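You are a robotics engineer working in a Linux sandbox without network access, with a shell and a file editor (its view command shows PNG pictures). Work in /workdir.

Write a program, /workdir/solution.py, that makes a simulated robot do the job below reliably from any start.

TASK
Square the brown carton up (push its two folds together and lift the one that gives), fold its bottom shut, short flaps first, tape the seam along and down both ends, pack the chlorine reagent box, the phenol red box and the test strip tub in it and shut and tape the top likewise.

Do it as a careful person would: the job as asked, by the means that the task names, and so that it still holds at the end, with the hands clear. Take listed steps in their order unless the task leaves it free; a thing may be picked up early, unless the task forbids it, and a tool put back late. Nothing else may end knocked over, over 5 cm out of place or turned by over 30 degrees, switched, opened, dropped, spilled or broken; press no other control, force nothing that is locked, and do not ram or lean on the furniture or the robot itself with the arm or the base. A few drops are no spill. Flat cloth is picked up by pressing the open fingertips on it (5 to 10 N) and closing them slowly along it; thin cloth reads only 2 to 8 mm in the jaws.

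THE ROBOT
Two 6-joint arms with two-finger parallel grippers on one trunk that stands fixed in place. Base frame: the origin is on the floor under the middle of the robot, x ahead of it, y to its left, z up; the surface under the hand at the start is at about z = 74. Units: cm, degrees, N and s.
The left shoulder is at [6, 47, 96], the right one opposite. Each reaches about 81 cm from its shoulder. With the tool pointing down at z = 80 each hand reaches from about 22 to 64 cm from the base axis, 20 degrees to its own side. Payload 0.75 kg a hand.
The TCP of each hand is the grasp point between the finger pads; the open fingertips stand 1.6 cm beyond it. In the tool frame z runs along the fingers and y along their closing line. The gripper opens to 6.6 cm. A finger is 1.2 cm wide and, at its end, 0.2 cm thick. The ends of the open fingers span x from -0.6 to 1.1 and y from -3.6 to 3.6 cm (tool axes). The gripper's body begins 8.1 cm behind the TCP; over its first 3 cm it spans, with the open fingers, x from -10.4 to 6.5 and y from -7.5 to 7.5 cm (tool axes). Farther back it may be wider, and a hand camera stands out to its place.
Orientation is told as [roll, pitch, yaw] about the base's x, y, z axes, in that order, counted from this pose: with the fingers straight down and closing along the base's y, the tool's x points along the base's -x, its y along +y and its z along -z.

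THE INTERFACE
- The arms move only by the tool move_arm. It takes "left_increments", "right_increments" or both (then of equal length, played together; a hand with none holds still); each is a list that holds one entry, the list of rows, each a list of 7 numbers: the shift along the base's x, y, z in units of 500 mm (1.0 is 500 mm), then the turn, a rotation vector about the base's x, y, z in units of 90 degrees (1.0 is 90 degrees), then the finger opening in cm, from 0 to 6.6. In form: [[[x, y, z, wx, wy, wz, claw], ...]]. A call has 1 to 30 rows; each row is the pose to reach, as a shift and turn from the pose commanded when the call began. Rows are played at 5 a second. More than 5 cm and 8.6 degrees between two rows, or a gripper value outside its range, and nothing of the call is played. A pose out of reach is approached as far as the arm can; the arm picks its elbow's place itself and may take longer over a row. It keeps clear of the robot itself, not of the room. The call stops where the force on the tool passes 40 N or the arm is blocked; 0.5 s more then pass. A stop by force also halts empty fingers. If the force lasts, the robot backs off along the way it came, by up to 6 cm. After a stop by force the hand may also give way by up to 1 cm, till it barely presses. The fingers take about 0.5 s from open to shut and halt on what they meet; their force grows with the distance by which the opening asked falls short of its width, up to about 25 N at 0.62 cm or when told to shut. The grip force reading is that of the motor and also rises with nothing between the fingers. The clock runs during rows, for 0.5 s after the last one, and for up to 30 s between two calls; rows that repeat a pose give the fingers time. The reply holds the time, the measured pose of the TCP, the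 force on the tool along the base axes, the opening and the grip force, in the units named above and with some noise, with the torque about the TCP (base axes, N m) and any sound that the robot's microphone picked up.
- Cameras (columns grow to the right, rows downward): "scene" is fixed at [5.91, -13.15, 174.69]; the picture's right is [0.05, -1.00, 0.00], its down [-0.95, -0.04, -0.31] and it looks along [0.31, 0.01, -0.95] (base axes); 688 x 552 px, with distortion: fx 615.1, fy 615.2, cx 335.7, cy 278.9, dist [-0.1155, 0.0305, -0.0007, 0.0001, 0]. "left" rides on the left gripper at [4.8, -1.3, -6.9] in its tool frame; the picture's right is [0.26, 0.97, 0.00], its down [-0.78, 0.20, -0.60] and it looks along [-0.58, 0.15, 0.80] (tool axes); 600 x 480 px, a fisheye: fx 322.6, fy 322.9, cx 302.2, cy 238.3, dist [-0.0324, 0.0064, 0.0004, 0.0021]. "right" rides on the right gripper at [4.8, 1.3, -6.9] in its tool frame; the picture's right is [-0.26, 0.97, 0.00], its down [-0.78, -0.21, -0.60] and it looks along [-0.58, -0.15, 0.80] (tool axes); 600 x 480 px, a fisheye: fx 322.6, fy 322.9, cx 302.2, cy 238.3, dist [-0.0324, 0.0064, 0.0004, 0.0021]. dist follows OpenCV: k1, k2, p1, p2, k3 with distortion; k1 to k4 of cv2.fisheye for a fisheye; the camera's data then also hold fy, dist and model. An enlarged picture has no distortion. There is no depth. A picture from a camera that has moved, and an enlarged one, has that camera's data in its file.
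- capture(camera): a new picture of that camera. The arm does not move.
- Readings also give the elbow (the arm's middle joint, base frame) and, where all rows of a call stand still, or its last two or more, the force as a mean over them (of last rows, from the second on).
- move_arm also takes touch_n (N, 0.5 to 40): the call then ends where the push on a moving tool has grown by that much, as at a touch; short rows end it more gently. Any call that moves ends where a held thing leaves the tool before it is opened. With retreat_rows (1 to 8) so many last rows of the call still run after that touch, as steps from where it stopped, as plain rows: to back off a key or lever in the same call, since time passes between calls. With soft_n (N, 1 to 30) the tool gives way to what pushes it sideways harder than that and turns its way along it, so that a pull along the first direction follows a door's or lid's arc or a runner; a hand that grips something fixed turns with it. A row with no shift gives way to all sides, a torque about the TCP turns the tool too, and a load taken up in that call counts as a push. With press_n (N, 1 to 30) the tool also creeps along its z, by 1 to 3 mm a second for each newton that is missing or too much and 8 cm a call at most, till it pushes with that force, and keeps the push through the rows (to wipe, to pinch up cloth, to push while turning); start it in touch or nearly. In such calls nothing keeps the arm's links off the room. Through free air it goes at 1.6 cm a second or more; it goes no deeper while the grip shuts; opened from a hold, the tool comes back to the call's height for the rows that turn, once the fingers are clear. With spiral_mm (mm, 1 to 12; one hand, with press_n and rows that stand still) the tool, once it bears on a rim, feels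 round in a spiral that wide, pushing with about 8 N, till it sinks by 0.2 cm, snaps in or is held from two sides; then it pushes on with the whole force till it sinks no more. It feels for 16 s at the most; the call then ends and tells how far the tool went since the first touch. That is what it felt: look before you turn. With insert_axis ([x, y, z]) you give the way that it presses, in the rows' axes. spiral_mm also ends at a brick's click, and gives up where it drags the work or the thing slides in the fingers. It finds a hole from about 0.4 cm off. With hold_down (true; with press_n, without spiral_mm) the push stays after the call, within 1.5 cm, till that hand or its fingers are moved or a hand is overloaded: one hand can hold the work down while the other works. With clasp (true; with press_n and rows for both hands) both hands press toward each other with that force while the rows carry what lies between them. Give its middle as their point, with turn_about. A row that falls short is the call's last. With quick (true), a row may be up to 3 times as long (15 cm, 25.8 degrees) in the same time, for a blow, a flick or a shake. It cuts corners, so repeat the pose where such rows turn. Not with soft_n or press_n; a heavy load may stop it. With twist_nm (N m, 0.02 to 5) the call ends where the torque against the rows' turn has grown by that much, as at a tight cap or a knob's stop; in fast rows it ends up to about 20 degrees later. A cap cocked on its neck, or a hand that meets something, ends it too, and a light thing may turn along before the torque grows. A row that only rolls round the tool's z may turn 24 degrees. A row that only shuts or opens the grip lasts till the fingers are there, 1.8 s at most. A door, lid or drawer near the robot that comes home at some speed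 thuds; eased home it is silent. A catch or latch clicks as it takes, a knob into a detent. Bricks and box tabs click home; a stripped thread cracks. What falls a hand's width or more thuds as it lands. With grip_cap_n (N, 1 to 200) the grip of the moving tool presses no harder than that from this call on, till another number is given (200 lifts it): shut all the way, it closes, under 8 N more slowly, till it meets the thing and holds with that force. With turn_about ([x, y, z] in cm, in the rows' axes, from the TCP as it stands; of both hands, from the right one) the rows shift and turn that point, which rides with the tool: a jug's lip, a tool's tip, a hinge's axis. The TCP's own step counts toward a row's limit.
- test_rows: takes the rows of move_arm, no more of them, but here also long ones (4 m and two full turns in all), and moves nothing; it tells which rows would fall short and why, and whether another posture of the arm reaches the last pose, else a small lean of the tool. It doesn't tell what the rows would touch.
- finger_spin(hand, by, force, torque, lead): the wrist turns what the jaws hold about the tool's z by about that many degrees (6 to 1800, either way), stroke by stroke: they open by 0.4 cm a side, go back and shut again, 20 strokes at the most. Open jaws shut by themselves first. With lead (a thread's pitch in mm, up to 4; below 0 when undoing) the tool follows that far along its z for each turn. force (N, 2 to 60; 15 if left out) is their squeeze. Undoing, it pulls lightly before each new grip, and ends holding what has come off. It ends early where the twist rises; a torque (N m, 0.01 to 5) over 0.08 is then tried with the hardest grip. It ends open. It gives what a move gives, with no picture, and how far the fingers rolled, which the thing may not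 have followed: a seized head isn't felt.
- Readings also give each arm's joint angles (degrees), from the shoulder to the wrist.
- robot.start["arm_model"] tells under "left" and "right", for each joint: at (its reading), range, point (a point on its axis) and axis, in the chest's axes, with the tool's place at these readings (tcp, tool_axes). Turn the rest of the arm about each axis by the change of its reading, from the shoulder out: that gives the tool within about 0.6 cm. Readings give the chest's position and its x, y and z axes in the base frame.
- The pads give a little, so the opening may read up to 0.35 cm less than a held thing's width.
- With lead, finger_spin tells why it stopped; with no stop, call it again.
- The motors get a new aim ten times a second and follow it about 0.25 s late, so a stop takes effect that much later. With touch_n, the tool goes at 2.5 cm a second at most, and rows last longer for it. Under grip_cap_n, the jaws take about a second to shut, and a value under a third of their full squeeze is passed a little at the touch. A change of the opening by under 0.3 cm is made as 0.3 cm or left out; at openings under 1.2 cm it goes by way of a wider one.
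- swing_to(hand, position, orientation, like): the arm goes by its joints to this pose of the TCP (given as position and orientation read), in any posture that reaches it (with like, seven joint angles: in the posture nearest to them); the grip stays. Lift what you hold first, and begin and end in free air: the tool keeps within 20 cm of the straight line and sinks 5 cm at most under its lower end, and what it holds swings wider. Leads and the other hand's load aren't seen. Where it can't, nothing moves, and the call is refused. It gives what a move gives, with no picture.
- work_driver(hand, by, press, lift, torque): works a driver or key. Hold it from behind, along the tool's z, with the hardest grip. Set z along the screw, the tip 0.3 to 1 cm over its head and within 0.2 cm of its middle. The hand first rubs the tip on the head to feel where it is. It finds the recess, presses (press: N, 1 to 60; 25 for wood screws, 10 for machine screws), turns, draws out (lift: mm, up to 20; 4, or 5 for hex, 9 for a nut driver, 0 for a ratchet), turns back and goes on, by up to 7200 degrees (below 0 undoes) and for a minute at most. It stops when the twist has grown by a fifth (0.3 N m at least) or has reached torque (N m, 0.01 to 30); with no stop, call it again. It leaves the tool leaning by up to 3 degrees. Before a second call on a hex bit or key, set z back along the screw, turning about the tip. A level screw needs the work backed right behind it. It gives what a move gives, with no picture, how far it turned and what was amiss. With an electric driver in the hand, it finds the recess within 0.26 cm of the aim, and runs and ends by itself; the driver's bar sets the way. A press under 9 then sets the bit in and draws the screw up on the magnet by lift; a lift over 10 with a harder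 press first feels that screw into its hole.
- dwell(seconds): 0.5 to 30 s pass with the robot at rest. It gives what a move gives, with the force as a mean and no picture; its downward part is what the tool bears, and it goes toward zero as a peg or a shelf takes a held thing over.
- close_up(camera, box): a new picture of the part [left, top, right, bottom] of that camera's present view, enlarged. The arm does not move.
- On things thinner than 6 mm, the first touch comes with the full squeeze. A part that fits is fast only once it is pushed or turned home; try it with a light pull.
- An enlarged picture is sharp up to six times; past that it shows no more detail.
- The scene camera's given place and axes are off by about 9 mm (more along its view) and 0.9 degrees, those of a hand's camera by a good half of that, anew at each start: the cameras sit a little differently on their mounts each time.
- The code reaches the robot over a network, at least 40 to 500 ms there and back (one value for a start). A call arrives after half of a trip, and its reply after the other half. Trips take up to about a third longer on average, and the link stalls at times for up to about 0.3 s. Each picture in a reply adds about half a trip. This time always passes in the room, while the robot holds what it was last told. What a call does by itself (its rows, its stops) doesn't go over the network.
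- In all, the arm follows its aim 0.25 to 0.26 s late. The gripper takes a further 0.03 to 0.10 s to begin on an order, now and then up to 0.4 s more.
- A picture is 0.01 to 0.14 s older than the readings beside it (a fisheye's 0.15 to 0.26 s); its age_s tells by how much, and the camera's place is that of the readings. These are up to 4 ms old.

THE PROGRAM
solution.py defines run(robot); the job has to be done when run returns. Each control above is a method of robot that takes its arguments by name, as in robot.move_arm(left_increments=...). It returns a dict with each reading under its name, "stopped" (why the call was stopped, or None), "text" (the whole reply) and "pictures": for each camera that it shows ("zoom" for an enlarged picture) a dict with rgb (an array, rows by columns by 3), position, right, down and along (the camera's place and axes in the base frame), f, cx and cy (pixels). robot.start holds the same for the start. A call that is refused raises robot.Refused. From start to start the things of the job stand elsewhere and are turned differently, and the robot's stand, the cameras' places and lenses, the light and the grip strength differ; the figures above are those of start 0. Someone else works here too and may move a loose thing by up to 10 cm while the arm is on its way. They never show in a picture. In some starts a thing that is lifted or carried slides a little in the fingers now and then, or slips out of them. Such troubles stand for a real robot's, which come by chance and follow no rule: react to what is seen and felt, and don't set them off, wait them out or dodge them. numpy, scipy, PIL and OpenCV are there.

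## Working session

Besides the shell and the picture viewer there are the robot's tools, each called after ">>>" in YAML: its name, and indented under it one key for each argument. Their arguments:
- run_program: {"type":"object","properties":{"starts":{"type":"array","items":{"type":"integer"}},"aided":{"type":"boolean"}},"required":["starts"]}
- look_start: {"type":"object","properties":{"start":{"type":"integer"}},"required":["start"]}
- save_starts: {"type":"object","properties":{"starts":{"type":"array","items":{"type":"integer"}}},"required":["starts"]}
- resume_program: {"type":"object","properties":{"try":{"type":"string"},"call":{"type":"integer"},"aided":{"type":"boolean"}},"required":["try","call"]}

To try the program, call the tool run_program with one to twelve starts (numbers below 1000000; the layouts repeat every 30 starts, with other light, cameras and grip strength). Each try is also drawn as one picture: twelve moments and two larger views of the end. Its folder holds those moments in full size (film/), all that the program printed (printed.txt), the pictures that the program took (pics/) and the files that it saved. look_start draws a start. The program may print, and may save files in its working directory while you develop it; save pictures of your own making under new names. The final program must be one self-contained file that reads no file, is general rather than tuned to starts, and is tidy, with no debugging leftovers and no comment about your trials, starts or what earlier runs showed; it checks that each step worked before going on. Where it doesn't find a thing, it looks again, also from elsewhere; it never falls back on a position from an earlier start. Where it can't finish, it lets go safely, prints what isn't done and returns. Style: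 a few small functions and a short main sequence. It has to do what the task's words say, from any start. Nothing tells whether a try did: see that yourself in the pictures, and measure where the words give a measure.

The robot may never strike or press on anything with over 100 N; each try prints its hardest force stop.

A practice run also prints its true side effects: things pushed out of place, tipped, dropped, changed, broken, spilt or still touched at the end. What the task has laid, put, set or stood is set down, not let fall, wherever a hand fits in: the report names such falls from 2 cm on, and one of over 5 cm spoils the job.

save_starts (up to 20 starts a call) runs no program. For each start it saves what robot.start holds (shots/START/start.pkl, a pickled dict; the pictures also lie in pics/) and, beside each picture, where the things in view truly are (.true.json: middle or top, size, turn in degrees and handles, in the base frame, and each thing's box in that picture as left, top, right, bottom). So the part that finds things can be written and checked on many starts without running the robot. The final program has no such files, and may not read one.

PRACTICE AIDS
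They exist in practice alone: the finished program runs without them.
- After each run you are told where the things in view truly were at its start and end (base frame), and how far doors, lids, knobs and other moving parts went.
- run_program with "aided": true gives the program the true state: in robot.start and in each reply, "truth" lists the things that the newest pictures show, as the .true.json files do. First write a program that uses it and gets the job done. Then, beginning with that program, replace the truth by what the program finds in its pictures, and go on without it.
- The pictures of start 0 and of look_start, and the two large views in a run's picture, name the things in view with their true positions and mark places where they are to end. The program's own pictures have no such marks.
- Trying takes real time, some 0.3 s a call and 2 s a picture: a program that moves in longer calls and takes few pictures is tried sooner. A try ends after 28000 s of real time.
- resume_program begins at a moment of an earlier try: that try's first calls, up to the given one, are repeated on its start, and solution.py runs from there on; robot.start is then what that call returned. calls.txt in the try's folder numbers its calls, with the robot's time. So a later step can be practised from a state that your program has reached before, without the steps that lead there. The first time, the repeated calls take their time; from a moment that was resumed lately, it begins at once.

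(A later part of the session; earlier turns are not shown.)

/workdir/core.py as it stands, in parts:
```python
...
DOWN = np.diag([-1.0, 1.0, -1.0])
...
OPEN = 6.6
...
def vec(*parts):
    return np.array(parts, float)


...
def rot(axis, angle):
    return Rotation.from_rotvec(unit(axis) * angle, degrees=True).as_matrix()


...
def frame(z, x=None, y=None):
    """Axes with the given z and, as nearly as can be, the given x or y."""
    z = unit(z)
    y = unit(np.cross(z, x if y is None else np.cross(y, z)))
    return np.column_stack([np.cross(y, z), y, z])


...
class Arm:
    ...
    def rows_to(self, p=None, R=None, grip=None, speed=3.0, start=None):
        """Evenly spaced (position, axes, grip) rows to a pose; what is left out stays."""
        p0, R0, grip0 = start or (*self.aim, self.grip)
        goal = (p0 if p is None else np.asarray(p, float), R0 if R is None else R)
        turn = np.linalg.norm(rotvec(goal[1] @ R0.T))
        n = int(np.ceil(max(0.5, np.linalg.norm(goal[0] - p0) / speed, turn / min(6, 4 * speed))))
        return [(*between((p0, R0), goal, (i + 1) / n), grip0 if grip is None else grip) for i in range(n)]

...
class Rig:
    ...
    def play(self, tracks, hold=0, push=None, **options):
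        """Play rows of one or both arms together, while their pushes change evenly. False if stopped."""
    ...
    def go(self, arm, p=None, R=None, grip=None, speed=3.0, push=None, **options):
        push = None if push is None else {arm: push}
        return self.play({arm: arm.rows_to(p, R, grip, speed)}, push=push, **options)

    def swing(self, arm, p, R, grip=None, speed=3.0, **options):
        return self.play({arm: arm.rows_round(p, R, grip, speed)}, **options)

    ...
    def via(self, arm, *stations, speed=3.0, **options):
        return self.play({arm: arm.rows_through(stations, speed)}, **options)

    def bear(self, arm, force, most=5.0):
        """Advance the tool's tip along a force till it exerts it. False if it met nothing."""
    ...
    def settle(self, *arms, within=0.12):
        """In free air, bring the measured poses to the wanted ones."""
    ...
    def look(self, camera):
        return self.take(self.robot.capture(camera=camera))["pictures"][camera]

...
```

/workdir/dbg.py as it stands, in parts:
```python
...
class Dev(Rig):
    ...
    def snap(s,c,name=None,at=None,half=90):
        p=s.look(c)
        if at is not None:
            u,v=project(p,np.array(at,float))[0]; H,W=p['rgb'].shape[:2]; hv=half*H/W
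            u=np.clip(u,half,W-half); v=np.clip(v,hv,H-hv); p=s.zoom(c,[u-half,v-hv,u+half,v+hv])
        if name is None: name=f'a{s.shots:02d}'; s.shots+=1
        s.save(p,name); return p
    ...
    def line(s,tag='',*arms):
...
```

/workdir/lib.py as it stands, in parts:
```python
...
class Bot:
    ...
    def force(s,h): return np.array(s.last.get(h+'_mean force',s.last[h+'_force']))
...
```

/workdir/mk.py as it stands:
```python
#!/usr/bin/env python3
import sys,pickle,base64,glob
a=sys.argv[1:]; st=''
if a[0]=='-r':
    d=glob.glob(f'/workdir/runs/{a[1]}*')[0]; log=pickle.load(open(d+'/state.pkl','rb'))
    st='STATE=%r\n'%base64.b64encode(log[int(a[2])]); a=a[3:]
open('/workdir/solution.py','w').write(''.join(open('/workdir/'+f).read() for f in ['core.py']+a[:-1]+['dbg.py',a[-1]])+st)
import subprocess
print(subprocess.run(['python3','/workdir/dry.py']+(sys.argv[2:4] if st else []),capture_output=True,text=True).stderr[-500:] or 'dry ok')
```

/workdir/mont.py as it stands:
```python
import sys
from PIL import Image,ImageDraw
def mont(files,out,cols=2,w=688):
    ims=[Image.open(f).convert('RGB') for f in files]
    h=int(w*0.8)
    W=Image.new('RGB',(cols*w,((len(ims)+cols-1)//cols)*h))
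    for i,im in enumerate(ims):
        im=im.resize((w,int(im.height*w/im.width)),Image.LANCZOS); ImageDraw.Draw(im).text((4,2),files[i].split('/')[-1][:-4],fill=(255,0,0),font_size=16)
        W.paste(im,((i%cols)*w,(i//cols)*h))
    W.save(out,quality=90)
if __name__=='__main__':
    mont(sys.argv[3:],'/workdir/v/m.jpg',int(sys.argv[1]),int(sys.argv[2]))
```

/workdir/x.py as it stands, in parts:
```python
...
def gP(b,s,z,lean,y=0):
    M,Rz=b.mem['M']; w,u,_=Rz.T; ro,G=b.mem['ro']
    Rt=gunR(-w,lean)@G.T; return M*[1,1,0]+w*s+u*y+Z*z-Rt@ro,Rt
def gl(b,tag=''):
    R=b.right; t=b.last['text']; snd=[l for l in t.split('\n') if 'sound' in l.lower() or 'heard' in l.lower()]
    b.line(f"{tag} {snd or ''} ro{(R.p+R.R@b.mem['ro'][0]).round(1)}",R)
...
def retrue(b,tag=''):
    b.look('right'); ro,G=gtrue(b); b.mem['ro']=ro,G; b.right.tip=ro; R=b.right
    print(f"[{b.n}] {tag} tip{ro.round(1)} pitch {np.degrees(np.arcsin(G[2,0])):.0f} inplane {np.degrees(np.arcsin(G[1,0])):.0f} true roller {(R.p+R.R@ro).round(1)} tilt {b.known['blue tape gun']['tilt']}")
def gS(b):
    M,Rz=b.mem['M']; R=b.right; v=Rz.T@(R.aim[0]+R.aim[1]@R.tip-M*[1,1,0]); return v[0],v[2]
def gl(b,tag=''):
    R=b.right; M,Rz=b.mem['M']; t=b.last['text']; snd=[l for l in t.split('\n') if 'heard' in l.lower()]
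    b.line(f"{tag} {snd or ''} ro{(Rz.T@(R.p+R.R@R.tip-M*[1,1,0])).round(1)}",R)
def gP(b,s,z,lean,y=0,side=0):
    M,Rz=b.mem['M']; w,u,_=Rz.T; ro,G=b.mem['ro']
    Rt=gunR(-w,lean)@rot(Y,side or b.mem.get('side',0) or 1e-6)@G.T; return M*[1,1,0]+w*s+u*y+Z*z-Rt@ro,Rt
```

>>> resume_program:
  try: "057_start12"
  call: 272
  aided: true

```text
start 12: the program ran to its end; ended at 513 s after 39 calls; force stops 0; side effects: test gun is still touched; picture: runs/059_start12/film.png
truly, at the start (base frame, cm): brown carton middle [36.0, -4.1, 74.2], turned -78.0 degrees; chlorine reagent box middle [42.6, 20.5, 75.7], turned -34.0 degrees; brown carton inside top [31.6, -5.0, 81.8], turned -78.0 degrees; phenol red box middle [31.6, 26.9, 75.5], turned 141.0 degrees; test strip tub middle [55.7, 16.3, 76.2], turned -112.0 degrees; brown carton left bottom flap middle [26.9, -2.5, 74.8], turned to 0.0 degrees (shut 90.0, open 0.0); brown carton left top flap middle [43.5, 1.1, 74.8], turned to 0.0 degrees (shut 90.0, open 0.0); brown carton front bottom flap middle [27.3, -6.0, 74.2], turned to 0.0 degrees (shut 90.0, open 0.0); brown carton left wall middle [35.2, -0.7, 74.8], turned to 2.0 degrees (shut 90.0, open 0.0); brown carton back bottom flap middle [30.5, -20.6, 75.1], turned to 0.0 degrees (shut 90.0, open 0.0); brown carton back wall middle [39.2, -18.7, 75.1], turned to 178.0 degrees (shut 90.0, open 0.0); brown carton front top flap middle [44.7, -2.2, 74.2], turned to 0.0 degrees (shut 90.0, open 0.0); brown carton back top flap middle [47.9, -16.8, 75.1], turned to 0.0 degrees (shut 90.0, open 0.0)
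truly, at the end (base frame, cm): brown carton middle [36.7, 6.3, 86.6], turned -180.0 degrees; chlorine reagent box middle [42.4, 31.6, 75.7], turned 0.0 degrees; brown carton inside top [36.8, -1.4, 91.1], turned -180.0 degrees; phenol red box middle [31.6, 26.9, 75.5], turned 141.0 degrees; test strip tub middle [56.2, 17.9, 76.2], turned -106.0 degrees; blue tape gun middle [36.2, -28.0, 114.0], turned 164.0 degrees; brown carton front bottom flap middle [36.8, 2.5, 91.7], turned to 90.3 degrees (shut 90.0, open 0.0); brown carton left bottom flap middle [43.9, -1.2, 91.3], turned to 90.0 degrees (shut 90.0, open 0.0); brown carton right bottom flap middle [29.2, -1.5, 91.3], turned to 90.0 degrees (shut 90.0, open 0.0); brown carton front top flap middle [36.7, 6.4, 77.8], turned to -0.6 degrees (shut 90.0, open 0.0); brown carton left wall middle [47.7, -1.3, 86.6], turned to 88.1 degrees (shut 90.0, open 0.0); brown carton back bottom flap middle [36.3, -5.2, 91.7], turned to 90.3 degrees (shut 90.0, open 0.0); brown carton right wall middle [25.4, -1.5, 86.6], turned to 88.1 degrees (shut 90.0, open 0.0); brown carton left top flap middle [47.7, -1.3, 78.2], turned to 0.1 degrees (shut 90.0, open 0.0); brown carton back wall middle [36.4, -9.1, 86.6], turned to 91.9 degrees (shut 90.0, open 0.0); brown carton right top flap middle [25.4, -1.4, 78.2], turned to -0.0 degrees (shut 90.0, open 0.0)
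truly, parts that move: brown carton left bottom flap turns from 90 (shut) to 0 (open) degrees: 0 at the start, 0 to 90 on the way, 90 at the end; brown carton left top flap turns from 90 (shut) to 0 (open) degrees: 0 at the start, 0 to 0.1 on the way, 0.1 at the end; brown carton front bottom flap turns from 90 (shut) to 0 (open) degrees: 0 at the start, 0 to 90.3 on the way, 90.3 at the end; brown carton left wall turns from 90 (shut) to 0 (open) degrees: 2 at the start, 2 to 88.1 on the way, 88.1 at the end; brown carton back bottom flap turns from 90 (shut) to 0 (open) degrees: 0 at the start, 0 to 90.3 on the way, 90.3 at the end; brown carton back wall turns from 90 (shut) to 0 (open) degrees: 178 at the start, 91.9 to 178 on the way, 91.9 at the end; brown carton front top flap turns from 90 (shut) to 0 (open) degrees: 0 at the start, -0.7 to 1.9 on the way, -0.6 at the end; brown carton back top flap turns from 90 (shut) to 0 (open) degrees: 0 at the start, 0 to 2.9 on the way, 2.9 at the end
[278] ro[-9.7 -0.2 92.7] R[13.1 -3.6 110.3] e[-0.25 0.02 -0.35] F[1 6 5] w2.22 C[36.7, 6.6, 86.6] y-180 t90 W=88 bb=90 fb=90 ft=2 lb=90 rb=90
[279]  tip[-22.1  -0.1   2.5] pitch 7 inplane 8 true roller [27.6 -1.8 93.6] tilt 91
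[285] left L[38.5 3.4 93.6] e[-0.04 0 0 ] F[2 -5 21] w2.01 C[36.7, 6.3, 86.6] y-180 t90 W=88 bb=90 bt=3 fb=90 lb=90 rb=90
[286] ['heard: rip'] ro[-11 -0.1 93.3] R[11.3 -3.6 110.2] e[0.09 0.07 -0.15] F[4 7 1] w2.24 C[36.7, 6.3, 86.6] y-180 t90 W=88 bb=90 bt=3 fb=90 lb=90 rb=90
[287]  tip[-22.    0.2   2. ] pitch 6 inplane 8 true roller [25.7 -1.9 93.6] tilt 90
[288] 30 ro[-11 -0.4 93.6] R[10.9 -3.6 110 ] e[0.59 -0.07 0 ] F[1 0 5] w2.24 C[36.7, 6.3, 86.6] y-180 t90 W=88 bb=90 bt=3 fb=90 lb=90 rb=90
[289] 60 ro[-11.1 -0.2 93.6] R[10.4 -3.5 109.6] e[0.7 0 0.2] F[1 0 4] w2.24 C[36.7, 6.3, 86.6] y-180 t90 W=88 bb=90 bt=3 fb=90 lb=90 rb=90
[290] 90 ro[-10.8 -0 93.6] R[10.2 -3.5 109.2] e[0.72 0.06 0.59] F[1 0 4] w2.24 C[36.7, 6.3, 86.6] y-180 t90 W=88 bb=90 bt=3 fb=90 lb=90 rb=90
False
[293] ['heard: rip'] ro[-6.2 -0.2 93.8] R[14.7 -3.6 109.2] e[-1.5 -0.11 0.59] F[-3 -6 1] w2.24 C[36.7, 6.3, 86.6] y-180 t90 W=88 bb=90 bt=3 fb=90 lb=90 rb=90
[294]  tip[-22.   -0.3   1.6] pitch 5 inplane 7 true roller [30.  -1.7 93.4] tilt 90
[295] ['heard: rip'] ro[-3.5 0.2 92.8] R[16.3 -3.5 107.1] e[0.49 0.04 1.24] F[-2 1 6] w2.3 C[36.7, 6.3, 86.6] y-180 t90 W=88 bb=90 fb=90 lb=90 rb=90
[296]  tip[-22.    0.6   1.1] pitch 4 inplane 10 true roller [33.6 -1.5 93.5] tilt 90
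[297] ['heard: rip'] ro[-2.7 0.3 90.6] R[16.7 -3.4 104.2] e[0.81 0.07 1.44] F[-1 1 8] w2.56 C[36.7, 6.3, 86.6] y-180 t90 W=88 bb=90 fb=90 lb=90 rb=90
[298]  tip[-21.6   4.1   1.7] pitch 5 inplane 18 true roller [35.8 -0.4 93.5] tilt 93
[301] ['heard: rip'] ro[-4 0.8 91.5] R[15 -3.4 104.5] e[0.17 0.15 1.75] F[3 5 2] w2.83 C[36.7, 6.3, 86.6] y-180 t90 W=88 bb=90 fb=90 lb=90 rb=90
[302] ['heard: rip'] ro[-7.1 0.7 92.2] R[15.4 -3.5 108.9] e[0.08 0.12 1.36] F[1 1 -2] w2.83 C[36.7, 6.3, 86.6] y-180 t90 W=88 bb=90 fb=90 lb=90 rb=90
[303] ['heard: rip'] ro[-8.8 0 99.7] R[19.8 -3.3 120.2] e[0.1 0.23 -0.14] F[1 3 -8] w2.2 C[36.7, 6.3, 86.6] y-180 t90 W=88 bb=90 fb=90 lb=90 rb=90
[304] ['heard: snap'] ro[-0.1 -25.1 102.1] R[35.9 -28.4 124.1] e[0.01 0 0.16] F[-7 2 -8] w2.19 C[36.7, 6.3, 86.6] y-180 t90 W=88 bb=90 fb=90 lb=90 rb=90
[307] left off ro[-0.1 -25.1 102.2] R[36 -28.4 124.1] e[0.04 0 0.17] F[-6 1 -7] w2.17 C[36.7, 6.3, 86.6] y-180 t90 W=88 bb=90 fb=90 lb=90 rb=90
```

```bash
cd /workdir && ls runs/059_start12/*.png && python3 mont.py 3 520 runs/059_start12/a0*.png
```

```text
runs/059_start12/a00.png
runs/059_start12/a01.png
runs/059_start12/a02.png
runs/059_start12/a03.png
runs/059_start12/a04.png
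runs/059_start12/film.png
```

View /workdir/v/m.jpg

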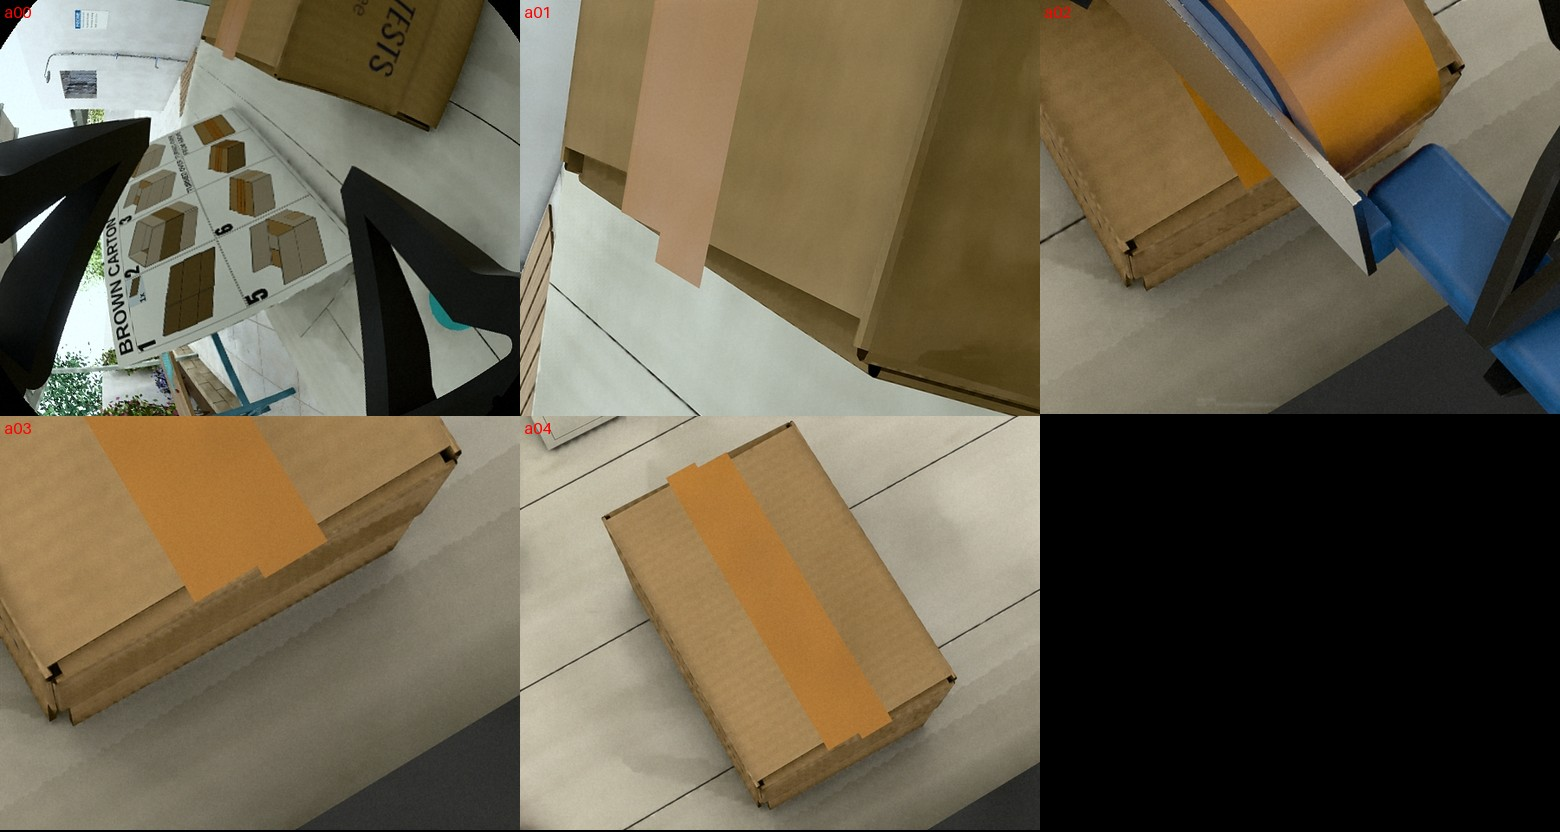

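```bash
cd /workdir && cat > e40.py <<'EOF'
def main(b,L,R):
    M,Rz=b.mem['M']; w,u,_=Rz.T; M[1]=-1.45
    b.go(R,*gP(b,-11.5,93.7,48),speed=0.4,hold=1,push=0*Z); gl(b)
    b.go(R,*gP(b,-13,93.3,47),speed=0.4,hold=1); gl(b); retrue(b)
    b.go(R,*gP(b,-14,91.3,46),speed=0.4,hold=1); gl(b); retrue(b)
    print(b.bear(R,w*5,most=2.5)); gl(b); retrue(b); s,z=gS(b)
    for z in (89,87,85.5):
        b.go(R,*gP(b,s,z,45),speed=0.4,hold=1); gl(b); retrue(b)
    b.snap('right')
    b.go(R,*gP(b,s-1,85.5,44),speed=0.5,push=0*Z); gl(b)
    b.go(R,*gP(b,s-3,88,40),speed=1,hold=1); gl(b)
    b.go(R,*gP(b,s-2,100,30),speed=2,hold=1); gl(b)
    b.go(R,*gP(b,0,102,10,-25),speed=2,hold=1); gl(b)
    b.go(L,push=0*Z); b.via(L,(L.aim[0]+Z*4,),(L.aim[0]+Z*8+u*20,)); b.look('scene'); gl(b,'left off')
    b.snap('scene',at=[25,-1,90],half=57)
    b.swing(L,vec(51,13,93),frame(vec(-0.2,-1,-0.5),x=X+Z*0.5),hold=1); b.snap('left'); b.snap('left',at=[47.9,-1,89],half=70)
EOF
./mk.py -r 059 287 x.py e40.py
```

```text
dry ok
```

>>> resume_program:
  try: "059_start12"
  call: 287
  aided: true

```text
start 12: the program ran to its end; ended at 523 s after 30 calls; force stops 0; side effects: test gun is still touched; picture: runs/060_start12/film.png
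truly, at the start (base frame, cm): brown carton middle [36.0, -4.1, 74.2], turned -78.0 degrees; chlorine reagent box middle [42.6, 20.5, 75.7], turned -34.0 degrees; brown carton inside top [31.6, -5.0, 81.8], turned -78.0 degrees; phenol red box middle [31.6, 26.9, 75.5], turned 141.0 degrees; test strip tub middle [55.7, 16.3, 76.2], turned -112.0 degrees; brown carton left bottom flap middle [26.9, -2.5, 74.8], turned to 0.0 degrees (shut 90.0, open 0.0); brown carton left top flap middle [43.5, 1.1, 74.8], turned to 0.0 degrees (shut 90.0, open 0.0); brown carton front bottom flap middle [27.3, -6.0, 74.2], turned to 0.0 degrees (shut 90.0, open 0.0); brown carton left wall middle [35.2, -0.7, 74.8], turned to 2.0 degrees (shut 90.0, open 0.0); brown carton back bottom flap middle [30.5, -20.6, 75.1], turned to 0.0 degrees (shut 90.0, open 0.0); brown carton back wall middle [39.2, -18.7, 75.1], turned to 178.0 degrees (shut 90.0, open 0.0); brown carton front top flap middle [44.7, -2.2, 74.2], turned to 0.0 degrees (shut 90.0, open 0.0); brown carton back top flap middle [47.9, -16.8, 75.1], turned to 0.0 degrees (shut 90.0, open 0.0)
truly, at the end (base frame, cm): brown carton middle [36.7, 6.3, 86.6], turned -179.0 degrees; chlorine reagent box middle [42.4, 31.6, 75.7], turned 0.0 degrees; brown carton inside top [36.8, -1.4, 91.1], turned -179.0 degrees; phenol red box middle [31.6, 26.9, 75.5], turned 141.0 degrees; test strip tub middle [56.2, 17.9, 76.2], turned -106.0 degrees; blue tape gun middle [39.0, -28.1, 115.0], turned 19.0 degrees; brown carton left bottom flap middle [43.9, -1.2, 91.3], turned to 90.0 degrees (shut 90.0, open 0.0); brown carton left wall middle [47.8, -1.3, 86.6], turned to 88.1 degrees (shut 90.0, open 0.0); brown carton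 front bottom flap middle [36.8, 2.5, 91.7], turned to 90.3 degrees (shut 90.0, open 0.0); brown carton left top flap middle [47.8, -1.3, 78.2], turned to 0.1 degrees (shut 90.0, open 0.0); brown carton front top flap middle [36.7, 6.3, 77.8], turned to -0.6 degrees (shut 90.0, open 0.0); brown carton back bottom flap middle [36.4, -5.2, 91.7], turned to 90.2 degrees (shut 90.0, open 0.0); brown carton right bottom flap middle [29.2, -1.6, 91.3], turned to 90.0 degrees (shut 90.0, open 0.0); brown carton back wall middle [36.4, -9.1, 86.6], turned to 91.9 degrees (shut 90.0, open 0.0); brown carton right wall middle [25.4, -1.5, 86.6], turned to 88.1 degrees (shut 90.0, open 0.0); brown carton back top flap middle [36.4, -8.9, 77.8], turned to 2.0 degrees (shut 90.0, open 0.0)
truly, parts that move: brown carton left bottom flap turns from 90 (shut) to 0 (open) degrees: 0 at the start, 0 to 90 on the way, 90 at the end; brown carton left top flap turns from 90 (shut) to 0 (open) degrees: 0 at the start, 0 to 0.1 on the way, 0.1 at the end; brown carton front bottom flap turns from 90 (shut) to 0 (open) degrees: 0 at the start, 0 to 90.3 on the way, 90.3 at the end; brown carton left wall turns from 90 (shut) to 0 (open) degrees: 2 at the start, 2 to 88.1 on the way, 88.1 at the end; brown carton back bottom flap turns from 90 (shut) to 0 (open) degrees: 0 at the start, 0 to 90.3 on the way, 90.2 at the end; brown carton back wall turns from 90 (shut) to 0 (open) degrees: 178 at the start, 91.9 to 178 on the way, 91.9 at the end; brown carton front top flap turns from 90 (shut) to 0 (open) degrees: 0 at the start, -0.7 to 1.9 on the way, -0.6 at the end; brown carton back top flap turns from 90 (shut) to 0 (open) degrees: 0 at the start, 0 to 2.9 on the way, 2 at the end
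[288] ro[-11.8 -0.1 93.4] R[10.8 -3.8 110.6] e[-0.08 0.12 -0.09] F[2 6 -6] w2.17 C[36.7, 6.3, 86.6] y-180 t90 W=88 bb=90 bt=3 fb=90 lb=90 rb=90
[289] ro[-13.5 -0.1 92.6] R[9.7 -3.8 110.2] e[-0.02 0.16 -0.34] F[2 8 -6] w2.17 C[36.7, 6.3, 86.6] y-180 t90 W=88 bb=90 bt=3 fb=90 lb=90 rb=90
[290]  tip[-22.1  -1.8   1.6] pitch 6 inplane 3 true roller [21.8 -2.6 91.6] tilt 91
[291] ro[-14.6 -0.1 90.9] R[8.9 -3.8 108.8] e[-0.05 0.07 0.08] F[0 0 1] w2.17 C[36.7, 6.3, 86.6] y-180 t90 W=88 bb=90 bt=3 fb=90 lb=90 rb=90
[292]  tip[-22.   -1.9   1.8] pitch 6 inplane 3 true roller [21.8 -1.5 90.9] tilt 93
False
[296] ro[-11.2 0 91.6] R[11.6 -3.8 108.8] e[-0.24 0.03 0.12] F[-5 -6 -2] w2.3 C[36.7, 6.3, 86.6] y-179 t90 W=88 bb=90 bt=3 fb=90 lb=90 rb=90
[297]  tip[-21.9  -4.2   1. ] pitch 4 inplane -3 true roller [23.6 -2.3 90. ] tilt 93
[298] ro[-12.5 -0.2 89.3] R[10.7 -3.8 107.1] e[0.44 0.03 0.25] F[-3 -0 2] w2.32 C[36.7, 6.3, 86.6] y-179 t90 W=88 bb=90 bt=3 fb=90 lb=90 rb=90
[299]  tip[-21.8  -4.7   0.2] pitch 2 inplane -4 true roller [23.7 -2.6 89. ] tilt 95
[300] ro[-12.6 -0.1 87.2] R[10.7 -3.7 105.1] e[0.38 0.09 0.23] F[-4 0 2] w2.34 C[36.7, 6.3, 86.6] y-179 t90 W=88 bb=90 bt=3 fb=90 lb=90 rb=90
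[301]  tip[-21.6  -5.1  -0.2] pitch 1 inplane -5 true roller [23.5 -2.2 87. ] tilt 96
[302] ro[-12.9 -0.1 85.6] R[10.7 -3.7 103.6] e[0.29 0.02 0.24] F[-4 1 0] w2.34 C[36.7, 6.3, 86.6] y-179 t90 W=88 bb=90 bt=3 fb=90 lb=90 rb=90
[303]  tip[-21.7  -5.   -0.1] pitch 1 inplane -4 true roller [23.7 -1.6 85.6] tilt 97
[305] ro[-14.4 -0.1 85 ] R[9.7 -3.6 103.3] e[-0.11 0.11 -0.28] F[2 8 -11] w2.34 C[36.7, 6.3, 86.6] y-179 t90 W=88 bb=90 bt=3 fb=90 lb=90 rb=90
[306] ro[-16.2 -0.3 87.6] R[9.1 -3.7 106.7] e[0.01 0.08 -0.24] F[2 3 -11] w2.34 C[36.7, 6.3, 86.6] y-179 t90 W=88 bb=90 bt=3 fb=90 lb=90 rb=90
[307] ro[-15.2 0.1 99.6] R[13.6 -3.4 120.4] e[0.06 0.3 -0.28] F[2 2 -10] w2.34 C[36.7, 6.3, 86.6] y-179 t90 W=88 bb=90 bt=3 fb=90 lb=90 rb=90
[308] ['heard: snap'] ro[-0.1 -25.2 102.2] R[36.3 -28.5 124.3] e[-0.03 0.02 0.2 ] F[-7 1 -7] w2.34 C[36.7, 6.3, 86.6] y-179 t90 W=88 bb=90 bt=3 fb=90 lb=90 rb=90
[311] left off ro[-0.1 -25.2 102.2] R[36.3 -28.5 124.4] e[-0.02 0.02 0.24] F[-5 2 -6] w2.34 C[36.7, 6.3, 86.6] y-179 t90 W=88 bb=90 fb=90 lb=90 rb=90
```

```bash
cd /workdir && python3 mont.py 2 600 runs/060_start12/a0*.png
```

```text
(no output)
```

View /workdir/v/m.jpg

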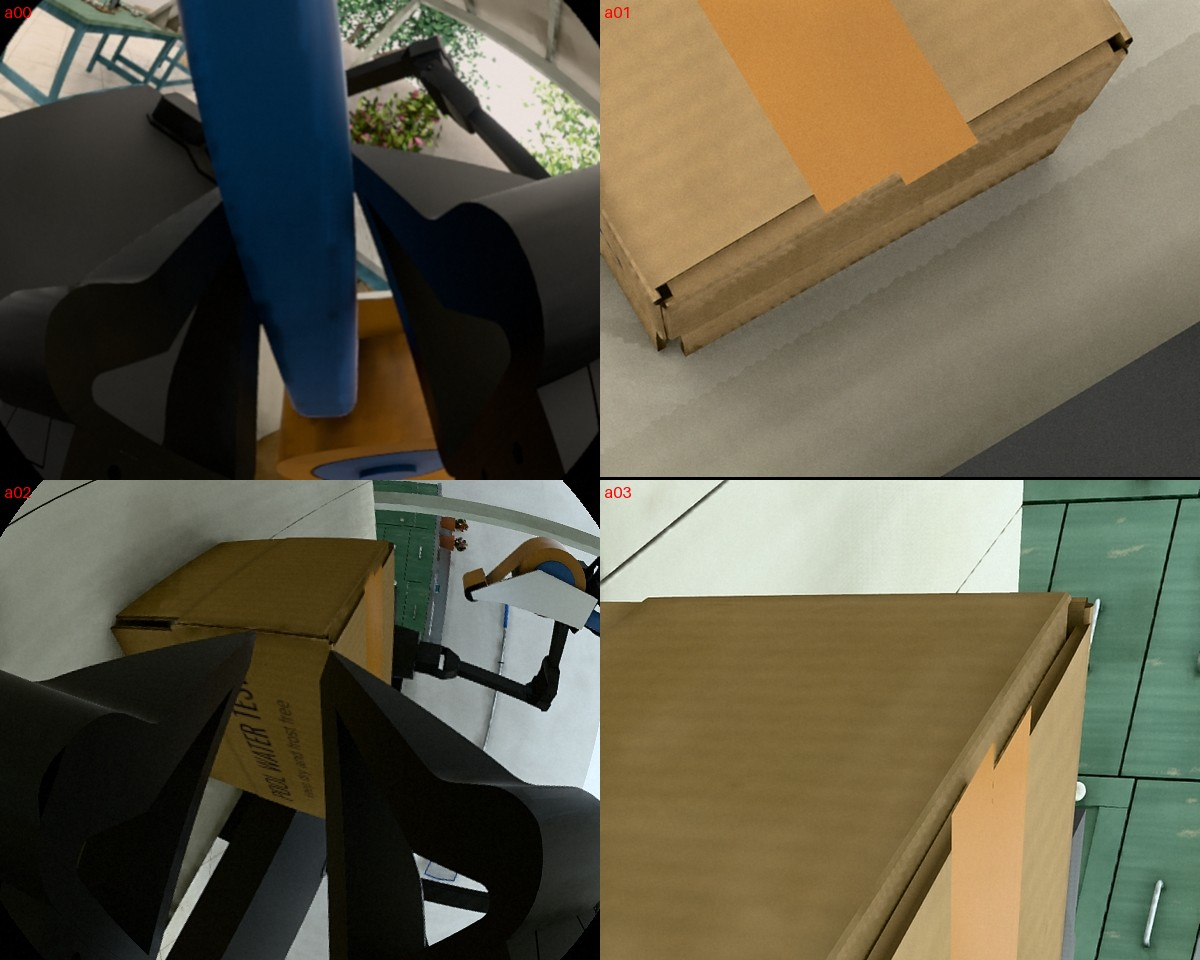

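```bash
cd /workdir && grep -h -B1 "snap" runs/04[89]*/printed.txt runs/05[0-6]*/printed.txt | cut -c1-130; cat >> x.py <<'EOF'
def ears(b):
    if hasattr(b,'heard'): return
    b.heard=[]; t=b.take
    def take(r):
        b.heard+=[f'{b.n}:'+l[7:] for l in r.get('text','').split('\n') if l.startswith('heard')]; return t(r)
    b.take=take
def gl(b,tag=''):
    R=b.right; M,Rz=b.mem['M']; ears(b); h=b.heard[:]; b.heard.clear()
    print(f"[{b.n}] {tag} {h or ''} ro{(Rz.T@(R.p+R.R@R.tip-M*[1,1,0])).round(1)} F{R.force.round(0)} w{R.width}")
EOF
cat > e41.py <<'EOF'
def main(b,L,R):
    M,Rz=b.mem['M']; w,u,_=Rz.T; b.mem['side']=0; ears(b)
    b.go(R,*gP(b,0,102,3,-25),hold=1); b.go(R,hold=5,grip_cap_n=12); b.go(R,hold=5,grip_cap_n=200); retrue(b)
    Q=Rz@rot(Z,180)@DOWN
    b.swing(L,M-w*8+u*12+Z*26,Q); b.go(L,M-w*8+Z*23,Q,OPEN); b.settle(L); b.bear(L,-Z*18); b.line('left',L)
    b.go(R,*gP(b,9,97,10,-8),speed=2); b.go(R,*gP(b,9,95,10),hold=1); b.settle(R); retrue(b)
    for f,le in ((1.5,10),(3,10),(5,10),(8,10),(8,-15),(8,-25)):
        b.go(R,*gP(b,9,94.2,le),speed=1,push=0*Z); b.settle(R); b.bear(R,-Z*f); z=gS(b)[1]
        b.go(R,*gP(b,4.5,z,le),speed=0.4,hold=1); gl(b,f'top f{f} lean{le}'); b.go(R,*gP(b,4.5,94.2,le),push=0*Z)
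    retrue(b)
    for f,le in ((8,10),(8,-12)):
        b.go(R,*gP(b,14.5,95,le),speed=1.5); b.go(R,*gP(b,14,86,le),speed=1.5); b.settle(R); retrue(b); b.bear(R,-w*2); s=gS(b)[0]
        b.play({R:R.rows_to()*4,L:L.rows_to()*4},push={R:-w*f,L:w*(f-3)-Z*18},hold=1); gl(b); retrue(b); b.line('',L)
        b.go(R,*gP(b,s,91,le),speed=0.4,hold=1); gl(b,f'wall f{f} lean{le}'); retrue(b)
        b.play({R:R.rows_to()*4,L:L.rows_to()*4},push={R:0*w,L:-Z*18},hold=1); b.go(R,*gP(b,14.5,91,le))
EOF
./mk.py -r 060 311 x.py e41.py
```

```text
[269] ro[39.7 -1.5 92.8] R[38.6 -1.4 112.1] e[0.15 -0.38 0.98] F[7 6 5] w2.19 C[36.7, 6.4, 86.6] y-180 t90 W=88 bb=90 fb=89 lb=90 
[272] ['heard: snap'] ro[38.8 -1.6 96.3] R[38.4 -1.2 115.7] e[-0.01 -0.08 -0.68] F[1 0 -9] w2.19 C[36.7, 6.4, 86.6] y-180 t90 W=88
--
  File "solution.py", line 429, in main
    b.via(L,([40,22,108],),([56,16,98],frame([-0.35,-0.7,-0.45],x=Z))); b.snap('left'); others(b)
--
  File "solution.py", line 425, in main
    b.via(L,([34,18,104],rot(Z,100)@DOWN),([45,22,104],DOWN),([55,14,94],rot(Z,-115)@DOWN)); b.snap('left',at=[48,-1,88],half=130)
); b.settle(R); b.bear(R,-Z*f); z=gS(b)[1]
    ~~~~^^^^^^^^^^^^^^^^^^^^^^^^^^^^^^^^^^^^^
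  File "/workdir/solution.py", line 238, in go
    return self.play({arm: arm.rows_to(p, R, grip, speed)}, push=push, **options)
           ~~~~~~~~~^^^^^^^^^^^^^^^^^^^^^^^^^^^^^^^^^^^^^^^^^^^^^^^^^^^^^^^^^^^^^
  File "/workdir/solution.py", line 451, in play
    raise Exception(f'unreachable {arm.name} {p} {q}')
Exception: unreachable right [ 56.95  -1.46 114.16] [ 26.33  59.9   11.24  77.3   69.21 136.13]
```

```bash
cd /workdir && sed -i 's/(8,-15),(8,-25))/(8,-10),(8,-18))/; s/((8,10),(8,-12))/((8,10),(8,-5))/' e41.py && ./mk.py -r 060 311 x.py e41.py
```

```text
settle(R); retrue(b); b.bear(R,-w*2); s=gS(b)[0]
    ~~~~^^^^^^^^^^^^^^^^^^^^^^^^^^^^^^^
  File "/workdir/solution.py", line 238, in go
    return self.play({arm: arm.rows_to(p, R, grip, speed)}, push=push, **options)
           ~~~~~~~~~^^^^^^^^^^^^^^^^^^^^^^^^^^^^^^^^^^^^^^^^^^^^^^^^^^^^^^^^^^^^^
  File "/workdir/solution.py", line 451, in play
    raise Exception(f'unreachable {arm.name} {p} {q}')
Exception: unreachable right [ 55.85  -1.47 117.77] [ 27.07  56.12  11.24  74.44  68.19 121.83]
```

```bash
cd /workdir && sed -i 's/((8,10),(8,-5))/((8,10),)/' e41.py && ./mk.py -r 060 311 x.py e41.py
```

```text
dry ok
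```

>>> resume_program:
  try: "060_start12"
  call: 311
  aided: true

```text
start 12: the program crashed; ended at 599 s after 51 calls; force stops 0; side effects: test carton back bottom is still touched; test gun is still touched; picture: runs/061_start12/film.png
truly, at the start (base frame, cm): brown carton middle [36.0, -4.1, 74.2], turned -78.0 degrees; chlorine reagent box middle [42.6, 20.5, 75.7], turned -34.0 degrees; brown carton inside top [31.6, -5.0, 81.8], turned -78.0 degrees; phenol red box middle [31.6, 26.9, 75.5], turned 141.0 degrees; test strip tub middle [55.7, 16.3, 76.2], turned -112.0 degrees; brown carton left bottom flap middle [26.9, -2.5, 74.8], turned to 0.0 degrees (shut 90.0, open 0.0); brown carton left top flap middle [43.5, 1.1, 74.8], turned to 0.0 degrees (shut 90.0, open 0.0); brown carton front bottom flap middle [27.3, -6.0, 74.2], turned to 0.0 degrees (shut 90.0, open 0.0); brown carton left wall middle [35.2, -0.7, 74.8], turned to 2.0 degrees (shut 90.0, open 0.0); brown carton back bottom flap middle [30.5, -20.6, 75.1], turned to 0.0 degrees (shut 90.0, open 0.0); brown carton back wall middle [39.2, -18.7, 75.1], turned to 178.0 degrees (shut 90.0, open 0.0); brown carton front top flap middle [44.7, -2.2, 74.2], turned to 0.0 degrees (shut 90.0, open 0.0); brown carton back top flap middle [47.9, -16.8, 75.1], turned to 0.0 degrees (shut 90.0, open 0.0)
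truly, at the end (base frame, cm): brown carton middle [36.7, 5.9, 86.6], turned -179.0 degrees; chlorine reagent box middle [42.4, 31.6, 75.7], turned 0.0 degrees; brown carton inside top [36.8, -1.8, 91.1], turned -179.0 degrees; phenol red box middle [31.6, 26.9, 75.5], turned 141.0 degrees; test strip tub middle [56.2, 17.9, 76.2], turned -106.0 degrees; brown carton right bottom flap middle [29.2, -2.0, 91.3], turned to 90.6 degrees (shut 90.0, open 0.0); brown carton right wall middle [25.4, -1.9, 86.6], turned to 88.1 degrees (shut 90.0, open 0.0); brown carton front bottom flap middle [36.8, 2.0, 91.7], turned to 90.4 degrees (shut 90.0, open 0.0); brown carton back bottom flap middle [36.4, -5.7, 91.7], turned to 90.4 degrees (shut 90.0, open 0.0); blue tape gun middle [48.7, -1.3, 106.8], turned -163.0 degrees; brown carton back wall middle [36.4, -9.5, 86.6], turned to 91.9 degrees (shut 90.0, open 0.0); brown carton left bottom flap middle [44.0, -1.6, 91.3], turned to 90.5 degrees (shut 90.0, open 0.0); brown carton right top flap middle [25.4, -1.9, 78.1], turned to -0.0 degrees (shut 90.0, open 0.0); brown carton front top flap middle [36.7, 6.1, 77.8], turned to -3.6 degrees (shut 90.0, open 0.0); brown carton left wall middle [47.8, -1.7, 86.6], turned to 88.1 degrees (shut 90.0, open 0.0); brown carton left top flap middle [47.8, -1.7, 78.1], turned to 0.1 degrees (shut 90.0, open 0.0)
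truly, parts that move: brown carton left bottom flap turns from 90 (shut) to 0 (open) degrees: 0 at the start, 0 to 90.5 on the way, 90.5 at the end; brown carton left top flap turns from 90 (shut) to 0 (open) degrees: 0 at the start, 0 to 0.1 on the way, 0.1 at the end; brown carton front bottom flap turns from 90 (shut) to 0 (open) degrees: 0 at the start, 0 to 90.4 on the way, 90.4 at the end; brown carton left wall turns from 90 (shut) to 0 (open) degrees: 2 at the start, 2 to 88.1 on the way, 88.1 at the end; brown carton back bottom flap turns from 90 (shut) to 0 (open) degrees: 0 at the start, 0 to 90.4 on the way, 90.4 at the end; brown carton back wall turns from 90 (shut) to 0 (open) degrees: 178 at the start, 91.9 to 178 on the way, 91.9 at the end; brown carton front top flap turns from 90 (shut) to 0 (open) degrees: 0 at the start, -3.6 to 0 on the way, -3.6 at the end; brown carton back top flap turns from 90 (shut) to 0 (open) degrees: 0 at the start, 0 to 5 on the way, 5 at the end
[315]  tip[-23.4  -4.2   2.6] pitch 7 inplane -3 true roller [ 37.6 -23.8 100.5] tilt 94
[325] left L[28.3 -1.5 93.6] e[-0.27 0.05 -0 ] F[1 -5 23] C[36.7, 5.9, 86.6] y-179 t90 W=88 bb=90 bt=5 fb=90 ft=-4 lb=90 rb=90
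[331]  tip[-23.1  -3.5   3.7] pitch 10 inplane -0 true roller [46.2 -0.3 95. ] tilt 90
[339] top f1.5 lean10 ['338:rip'] ro[ 4.6 -0.1 93.5] F[10.  6. -0.] w2.2
[345] top f3 lean10 ['345:rip'] ro[ 4.7 -0.  93.5] F[11.  7.  1.] w2.19
[351] top f5 lean10 ['349:rip', '351:rip, rip'] ro[ 4.8 -0.3 93.5] F[11.  6.  3.] w2.19
[357] top f8 lean10 ['355:rip', '357:rip'] ro[ 5.1 -0.3 93.4] F[9. 6. 4.] w2.17
[361] top f8 lean-10 ['360:rip', '361:rip, rip'] ro[ 4.9 -0.4 94. ] F[13.  8.  6.] w2.17
Traceback (most recent call last):
  File "solution.py", line 487, in run
    try: main(b,b.left,b.right)
         ~~~~^^^^^^^^^^^^^^^^^^
  File "solution.py", line 496, in main
    b.go(R,*gP(b,9,94.2,le),speed=1,push=0*Z); b.settle(R); b.bear(R,-Z*f); z=gS(b)[1]
    ~~~~^^^^^^^^^^^^^^^^^^^^^^^^^^^^^^^^^^^^^
  File "solution.py", line 238, in go
    return self.play({arm: arm.rows_to(p, R, grip, speed)}, push=push, **options)
           ~~~~~~~~~^^^^^^^^^^^^^^^^^^^^^^^^^^^^^^^^^^^^^^^^^^^^^^^^^^^^^^^^^^^^^
  File "solution.py", line 451, in play
    raise Exception(f'unreachable {arm.name} {p} {q}')
Exception: unreachable right [ 55.05  -1.06 115.61] [ 27.62  56.83  11.24  71.55  71.46 133.82]
```

```bash
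cd /workdir && cat > e42.py <<'EOF'
def main(b,L,R):
    M,Rz=b.mem['M']; w,u,_=Rz.T; b.mem['side']=5; ears(b); M[1]=-1.8
    b.go(R,*gP(b,4.5,96,5),push=0*Z)
    b.go(L,push=0*Z); b.via(L,(L.aim[0]+Z*4,),(L.aim[0]+Z*8+u*22,))
    for le,s0 in ((60,9.5),(72,9.5),(84,9.5),(93,9.5),(-20,-4),(-28,-4)):
        b.go(R,*gP(b,s0,96,le),speed=2); b.settle(R); retrue(b); b.go(R,*gP(b,s0,94.2,le),speed=1);  b.bear(R,-Z*3); z=gS(b)[1]; gl(b,'on')
        b.go(R,*gP(b,s0-5.5,z,le),speed=0.4,hold=1); gl(b,f'top lean{le}'); b.go(R,*gP(b,s0-5.5,96,le),push=0*Z)
    b.go(R,*gP(b,0,102,3,-25),hold=1); gl(b)
    b.swing(L,vec(40,6,104),frame(vec(1,-0.7,-0.35),x=Z),hold=1); b.snap('left'); t=[t for t in b.truth if 'leaflet' in t['name']]; print(t)
    for dy in (-9,9): b.snap('left',at=np.array(t[0]['centre'])+Y*dy,half=110)
EOF
./mk.py -r 061 361 x.py e42.py
```

```text
dry ok
```

>>> resume_program:
  try: "061_start12"
  call: 361
  aided: true

```text
start 12: the program crashed; ended at 689 s after 55 calls; force stops 0; side effects: test gun is still touched; picture: runs/062_start12/film.png
truly, at the start (base frame, cm): brown carton middle [36.0, -4.1, 74.2], turned -78.0 degrees; chlorine reagent box middle [42.6, 20.5, 75.7], turned -34.0 degrees; brown carton inside top [31.6, -5.0, 81.8], turned -78.0 degrees; phenol red box middle [31.6, 26.9, 75.5], turned 141.0 degrees; test strip tub middle [55.7, 16.3, 76.2], turned -112.0 degrees; brown carton left bottom flap middle [26.9, -2.5, 74.8], turned to 0.0 degrees (shut 90.0, open 0.0); brown carton left top flap middle [43.5, 1.1, 74.8], turned to 0.0 degrees (shut 90.0, open 0.0); brown carton front bottom flap middle [27.3, -6.0, 74.2], turned to 0.0 degrees (shut 90.0, open 0.0); brown carton left wall middle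 [35.2, -0.7, 74.8], turned to 2.0 degrees (shut 90.0, open 0.0); brown carton back bottom flap middle [30.5, -20.6, 75.1], turned to 0.0 degrees (shut 90.0, open 0.0); brown carton back wall middle [39.2, -18.7, 75.1], turned to 178.0 degrees (shut 90.0, open 0.0); brown carton front top flap middle [44.7, -2.2, 74.2], turned to 0.0 degrees (shut 90.0, open 0.0); brown carton back top flap middle [47.9, -16.8, 75.1], turned to 0.0 degrees (shut 90.0, open 0.0)
truly, at the end (base frame, cm): brown carton middle [29.1, 4.5, 86.6], turned -172.0 degrees; chlorine reagent box middle [42.4, 31.6, 75.7], turned 0.0 degrees; brown carton inside top [30.2, -3.1, 91.1], turned -172.0 degrees; phenol red box middle [31.6, 26.9, 75.5], turned 141.0 degrees; test strip tub middle [56.2, 17.9, 76.2], turned -106.0 degrees; blue tape gun middle [36.0, -28.3, 116.6], turned 177.0 degrees; brown carton left bottom flap middle [37.2, -2.0, 91.3], turned to 89.9 degrees (shut 90.0, open 0.0); brown carton front bottom flap middle [29.6, 0.7, 91.7], turned to 90.2 degrees (shut 90.0, open 0.0); brown carton left wall middle [41.0, -1.6, 86.6], turned to 87.7 degrees (shut 90.0, open 0.0); brown carton back bottom flap middle [30.1, -7.0, 91.7], turned to 90.2 degrees (shut 90.0, open 0.0); brown carton right bottom flap middle [22.6, -4.3, 91.3], turned to 89.9 degrees (shut 90.0, open 0.0); brown carton back wall middle [30.7, -10.8, 86.6], turned to 92.3 degrees (shut 90.0, open 0.0); brown carton front top flap middle [29.1, 4.5, 77.8], turned to 0.0 degrees (shut 90.0, open 0.0); brown carton right wall middle [18.8, -4.7, 86.6], turned to 87.7 degrees (shut 90.0, open 0.0); leaflet middle [71.4, -14.1, 87.3], turned -91.0 degrees
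truly, parts that move: brown carton left bottom flap turns from 90 (shut) to 0 (open) degrees: 0 at the start, 0 to 90.5 on the way, 89.9 at the end; brown carton left top flap turns from 90 (shut) to 0 (open) degrees: 0 at the start, 0 to 0.1 on the way, 0.1 at the end; brown carton front bottom flap turns from 90 (shut) to 0 (open) degrees: 0 at the start, 0 to 90.4 on the way, 90.2 at the end; brown carton left wall turns from 90 (shut) to 0 (open) degrees: 2 at the start, 2 to 88.1 on the way, 87.7 at the end; brown carton back bottom flap turns from 90 (shut) to 0 (open) degrees: 0 at the start, 0 to 90.4 on the way, 90.2 at the end; brown carton back wall turns from 90 (shut) to 0 (open) degrees: 178 at the start, 91.9 to 178 on the way, 92.3 at the end; brown carton front top flap turns from 90 (shut) to 0 (open) degrees: 0 at the start, -3.6 to 0 on the way, 0 at the end; brown carton back top flap turns from 90 (shut) to 0 (open) degrees: 0 at the start, 0 to 5.3 on the way, 1.4 at the end
[367]  tip[-22.   -2.3   4.9] pitch 13 inplane 2 true roller [45.6 -0.6 97.2] tilt 90
[370] on ['365:snap'] ro[ 9.3 -0.1 93.4] F[0. 1. 2.] w2.17
[371] top lean60  ro[ 4.  -0.1 93.2] F[ 7.  7. -4.] w2.17
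[375]  tip[-21.7  -2.2   5.1] pitch 14 inplane 2 true roller [45.7 -1.4 95.8] tilt 88
[378] on ['377:rip'] ro[ 9.4 -0.  93.3] F[-0. -0.  2.] w2.19
[379] top lean72  ro[ 4.1  0.  93. ] F[ 4.  7. -7.] w2.17
[383]  tip[-21.6  -1.8   5. ] pitch 14 inplane 2 true roller [46.1 -1.7 96.4] tilt 88
[386] on  ro[ 9.7 -0.3 93.4] F[0. 0. 2.] w2.17
[387] top lean84  ro[ 4.2 -0.1 93.3] F[ 4.  7. -7.] w2.17
[391]  tip[-21.6  -1.6   4.9] pitch 13 inplane 2 true roller [46.  -1.6 96.4] tilt 88
[394] on  ro[ 9.6  0.1 93.4] F[-2. -2.  3.] w2.17
[395] top lean93  ro[ 4.1  0.  93.3] F[ 3.  5. -8.] w2.17
[401]  tip[-23.7   5.1   4.5] pitch 11 inplane 20 true roller [40.3 -2.6 91.4] tilt 93
[402] STOP stopped in row 5 (right hand): the arm was blocked; the commanded pose is now the measured one
[403] on ['397:rip, snap'] ro[ 2.7 -0.4 92.1] F[-1. -2. -6.] w2.79
[404] STOP stopped in row 18 (right hand): the arm was blocked; the commanded pose is now the measured one
[404] top lean-20 ['404:rip'] ro[ 1.6 -2.  91.1] F[-5. -5. -5.] w2.96
[405] STOP stopped in row 3 (right hand): the arm was blocked; the commanded pose is now the measured one
[407] STOP stopped in row 2 (right hand): the arm was blocked; the commanded pose is now the measured one
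[408]  tip[-24.    7.6   3.3] pitch 8 inplane 24 true roller [40.3 -3.9 92.4] tilt 94
[410] on  ro[ 2.3 -0.8 94.2] F[19.  4.  1.] w2.93
[411] STOP stopped in row 7 (right hand): the arm was blocked; the commanded pose is now the measured one
[411] top lean-28  ro[ 3.3 -2.1 92.5] F[-8. -5. -5.] w2.94
[412] STOP stopped in row 3 (right hand): the arm was blocked; the commanded pose is now the measured one
[413]  ['413:snap'] ro[ -1.  -24.4 103.4] F[ 3.  0. -8.] w2.19
[]
Traceback (most recent call last):
  File "solution.py", line 487, in run
    try: main(b,b.left,b.right)
         ~~~~^^^^^^^^^^^^^^^^^^
  File "solution.py", line 498, in main
    for dy in (-9,9): b.snap('left',at=np.array(t[0]['centre'])+Y*dy,half=110)
                                                ~^^^
IndexError: list index out of range
```

```bash
cd /workdir && python3 - <<'EOF'
import pickle
log=pickle.load(open('runs/062_start12/state.pkl','rb'))
for n in (367,375,383,391,395,401,408):
    m=pickle.loads(log[n])[2]; print(n,m['known']['brown carton']['centre'],m['known']['brown carton']['yaw'])
EOF
python3 mont.py 2 600 runs/062_start12/a00.png runs/062_start12/film.png
```

```text
367 [36.8, 5.9, 86.6] -179.0
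375 [36.8, 5.9, 86.6] -179.0
383 [36.8, 5.9, 86.6] -179.0
391 [36.8, 5.9, 86.6] -179.0
395 [36.8, 5.9, 86.6] -179.0
401 [27.5, 4.7, 89.2] -178.0
408 [27.9, 4.7, 88.5] -178.0
```

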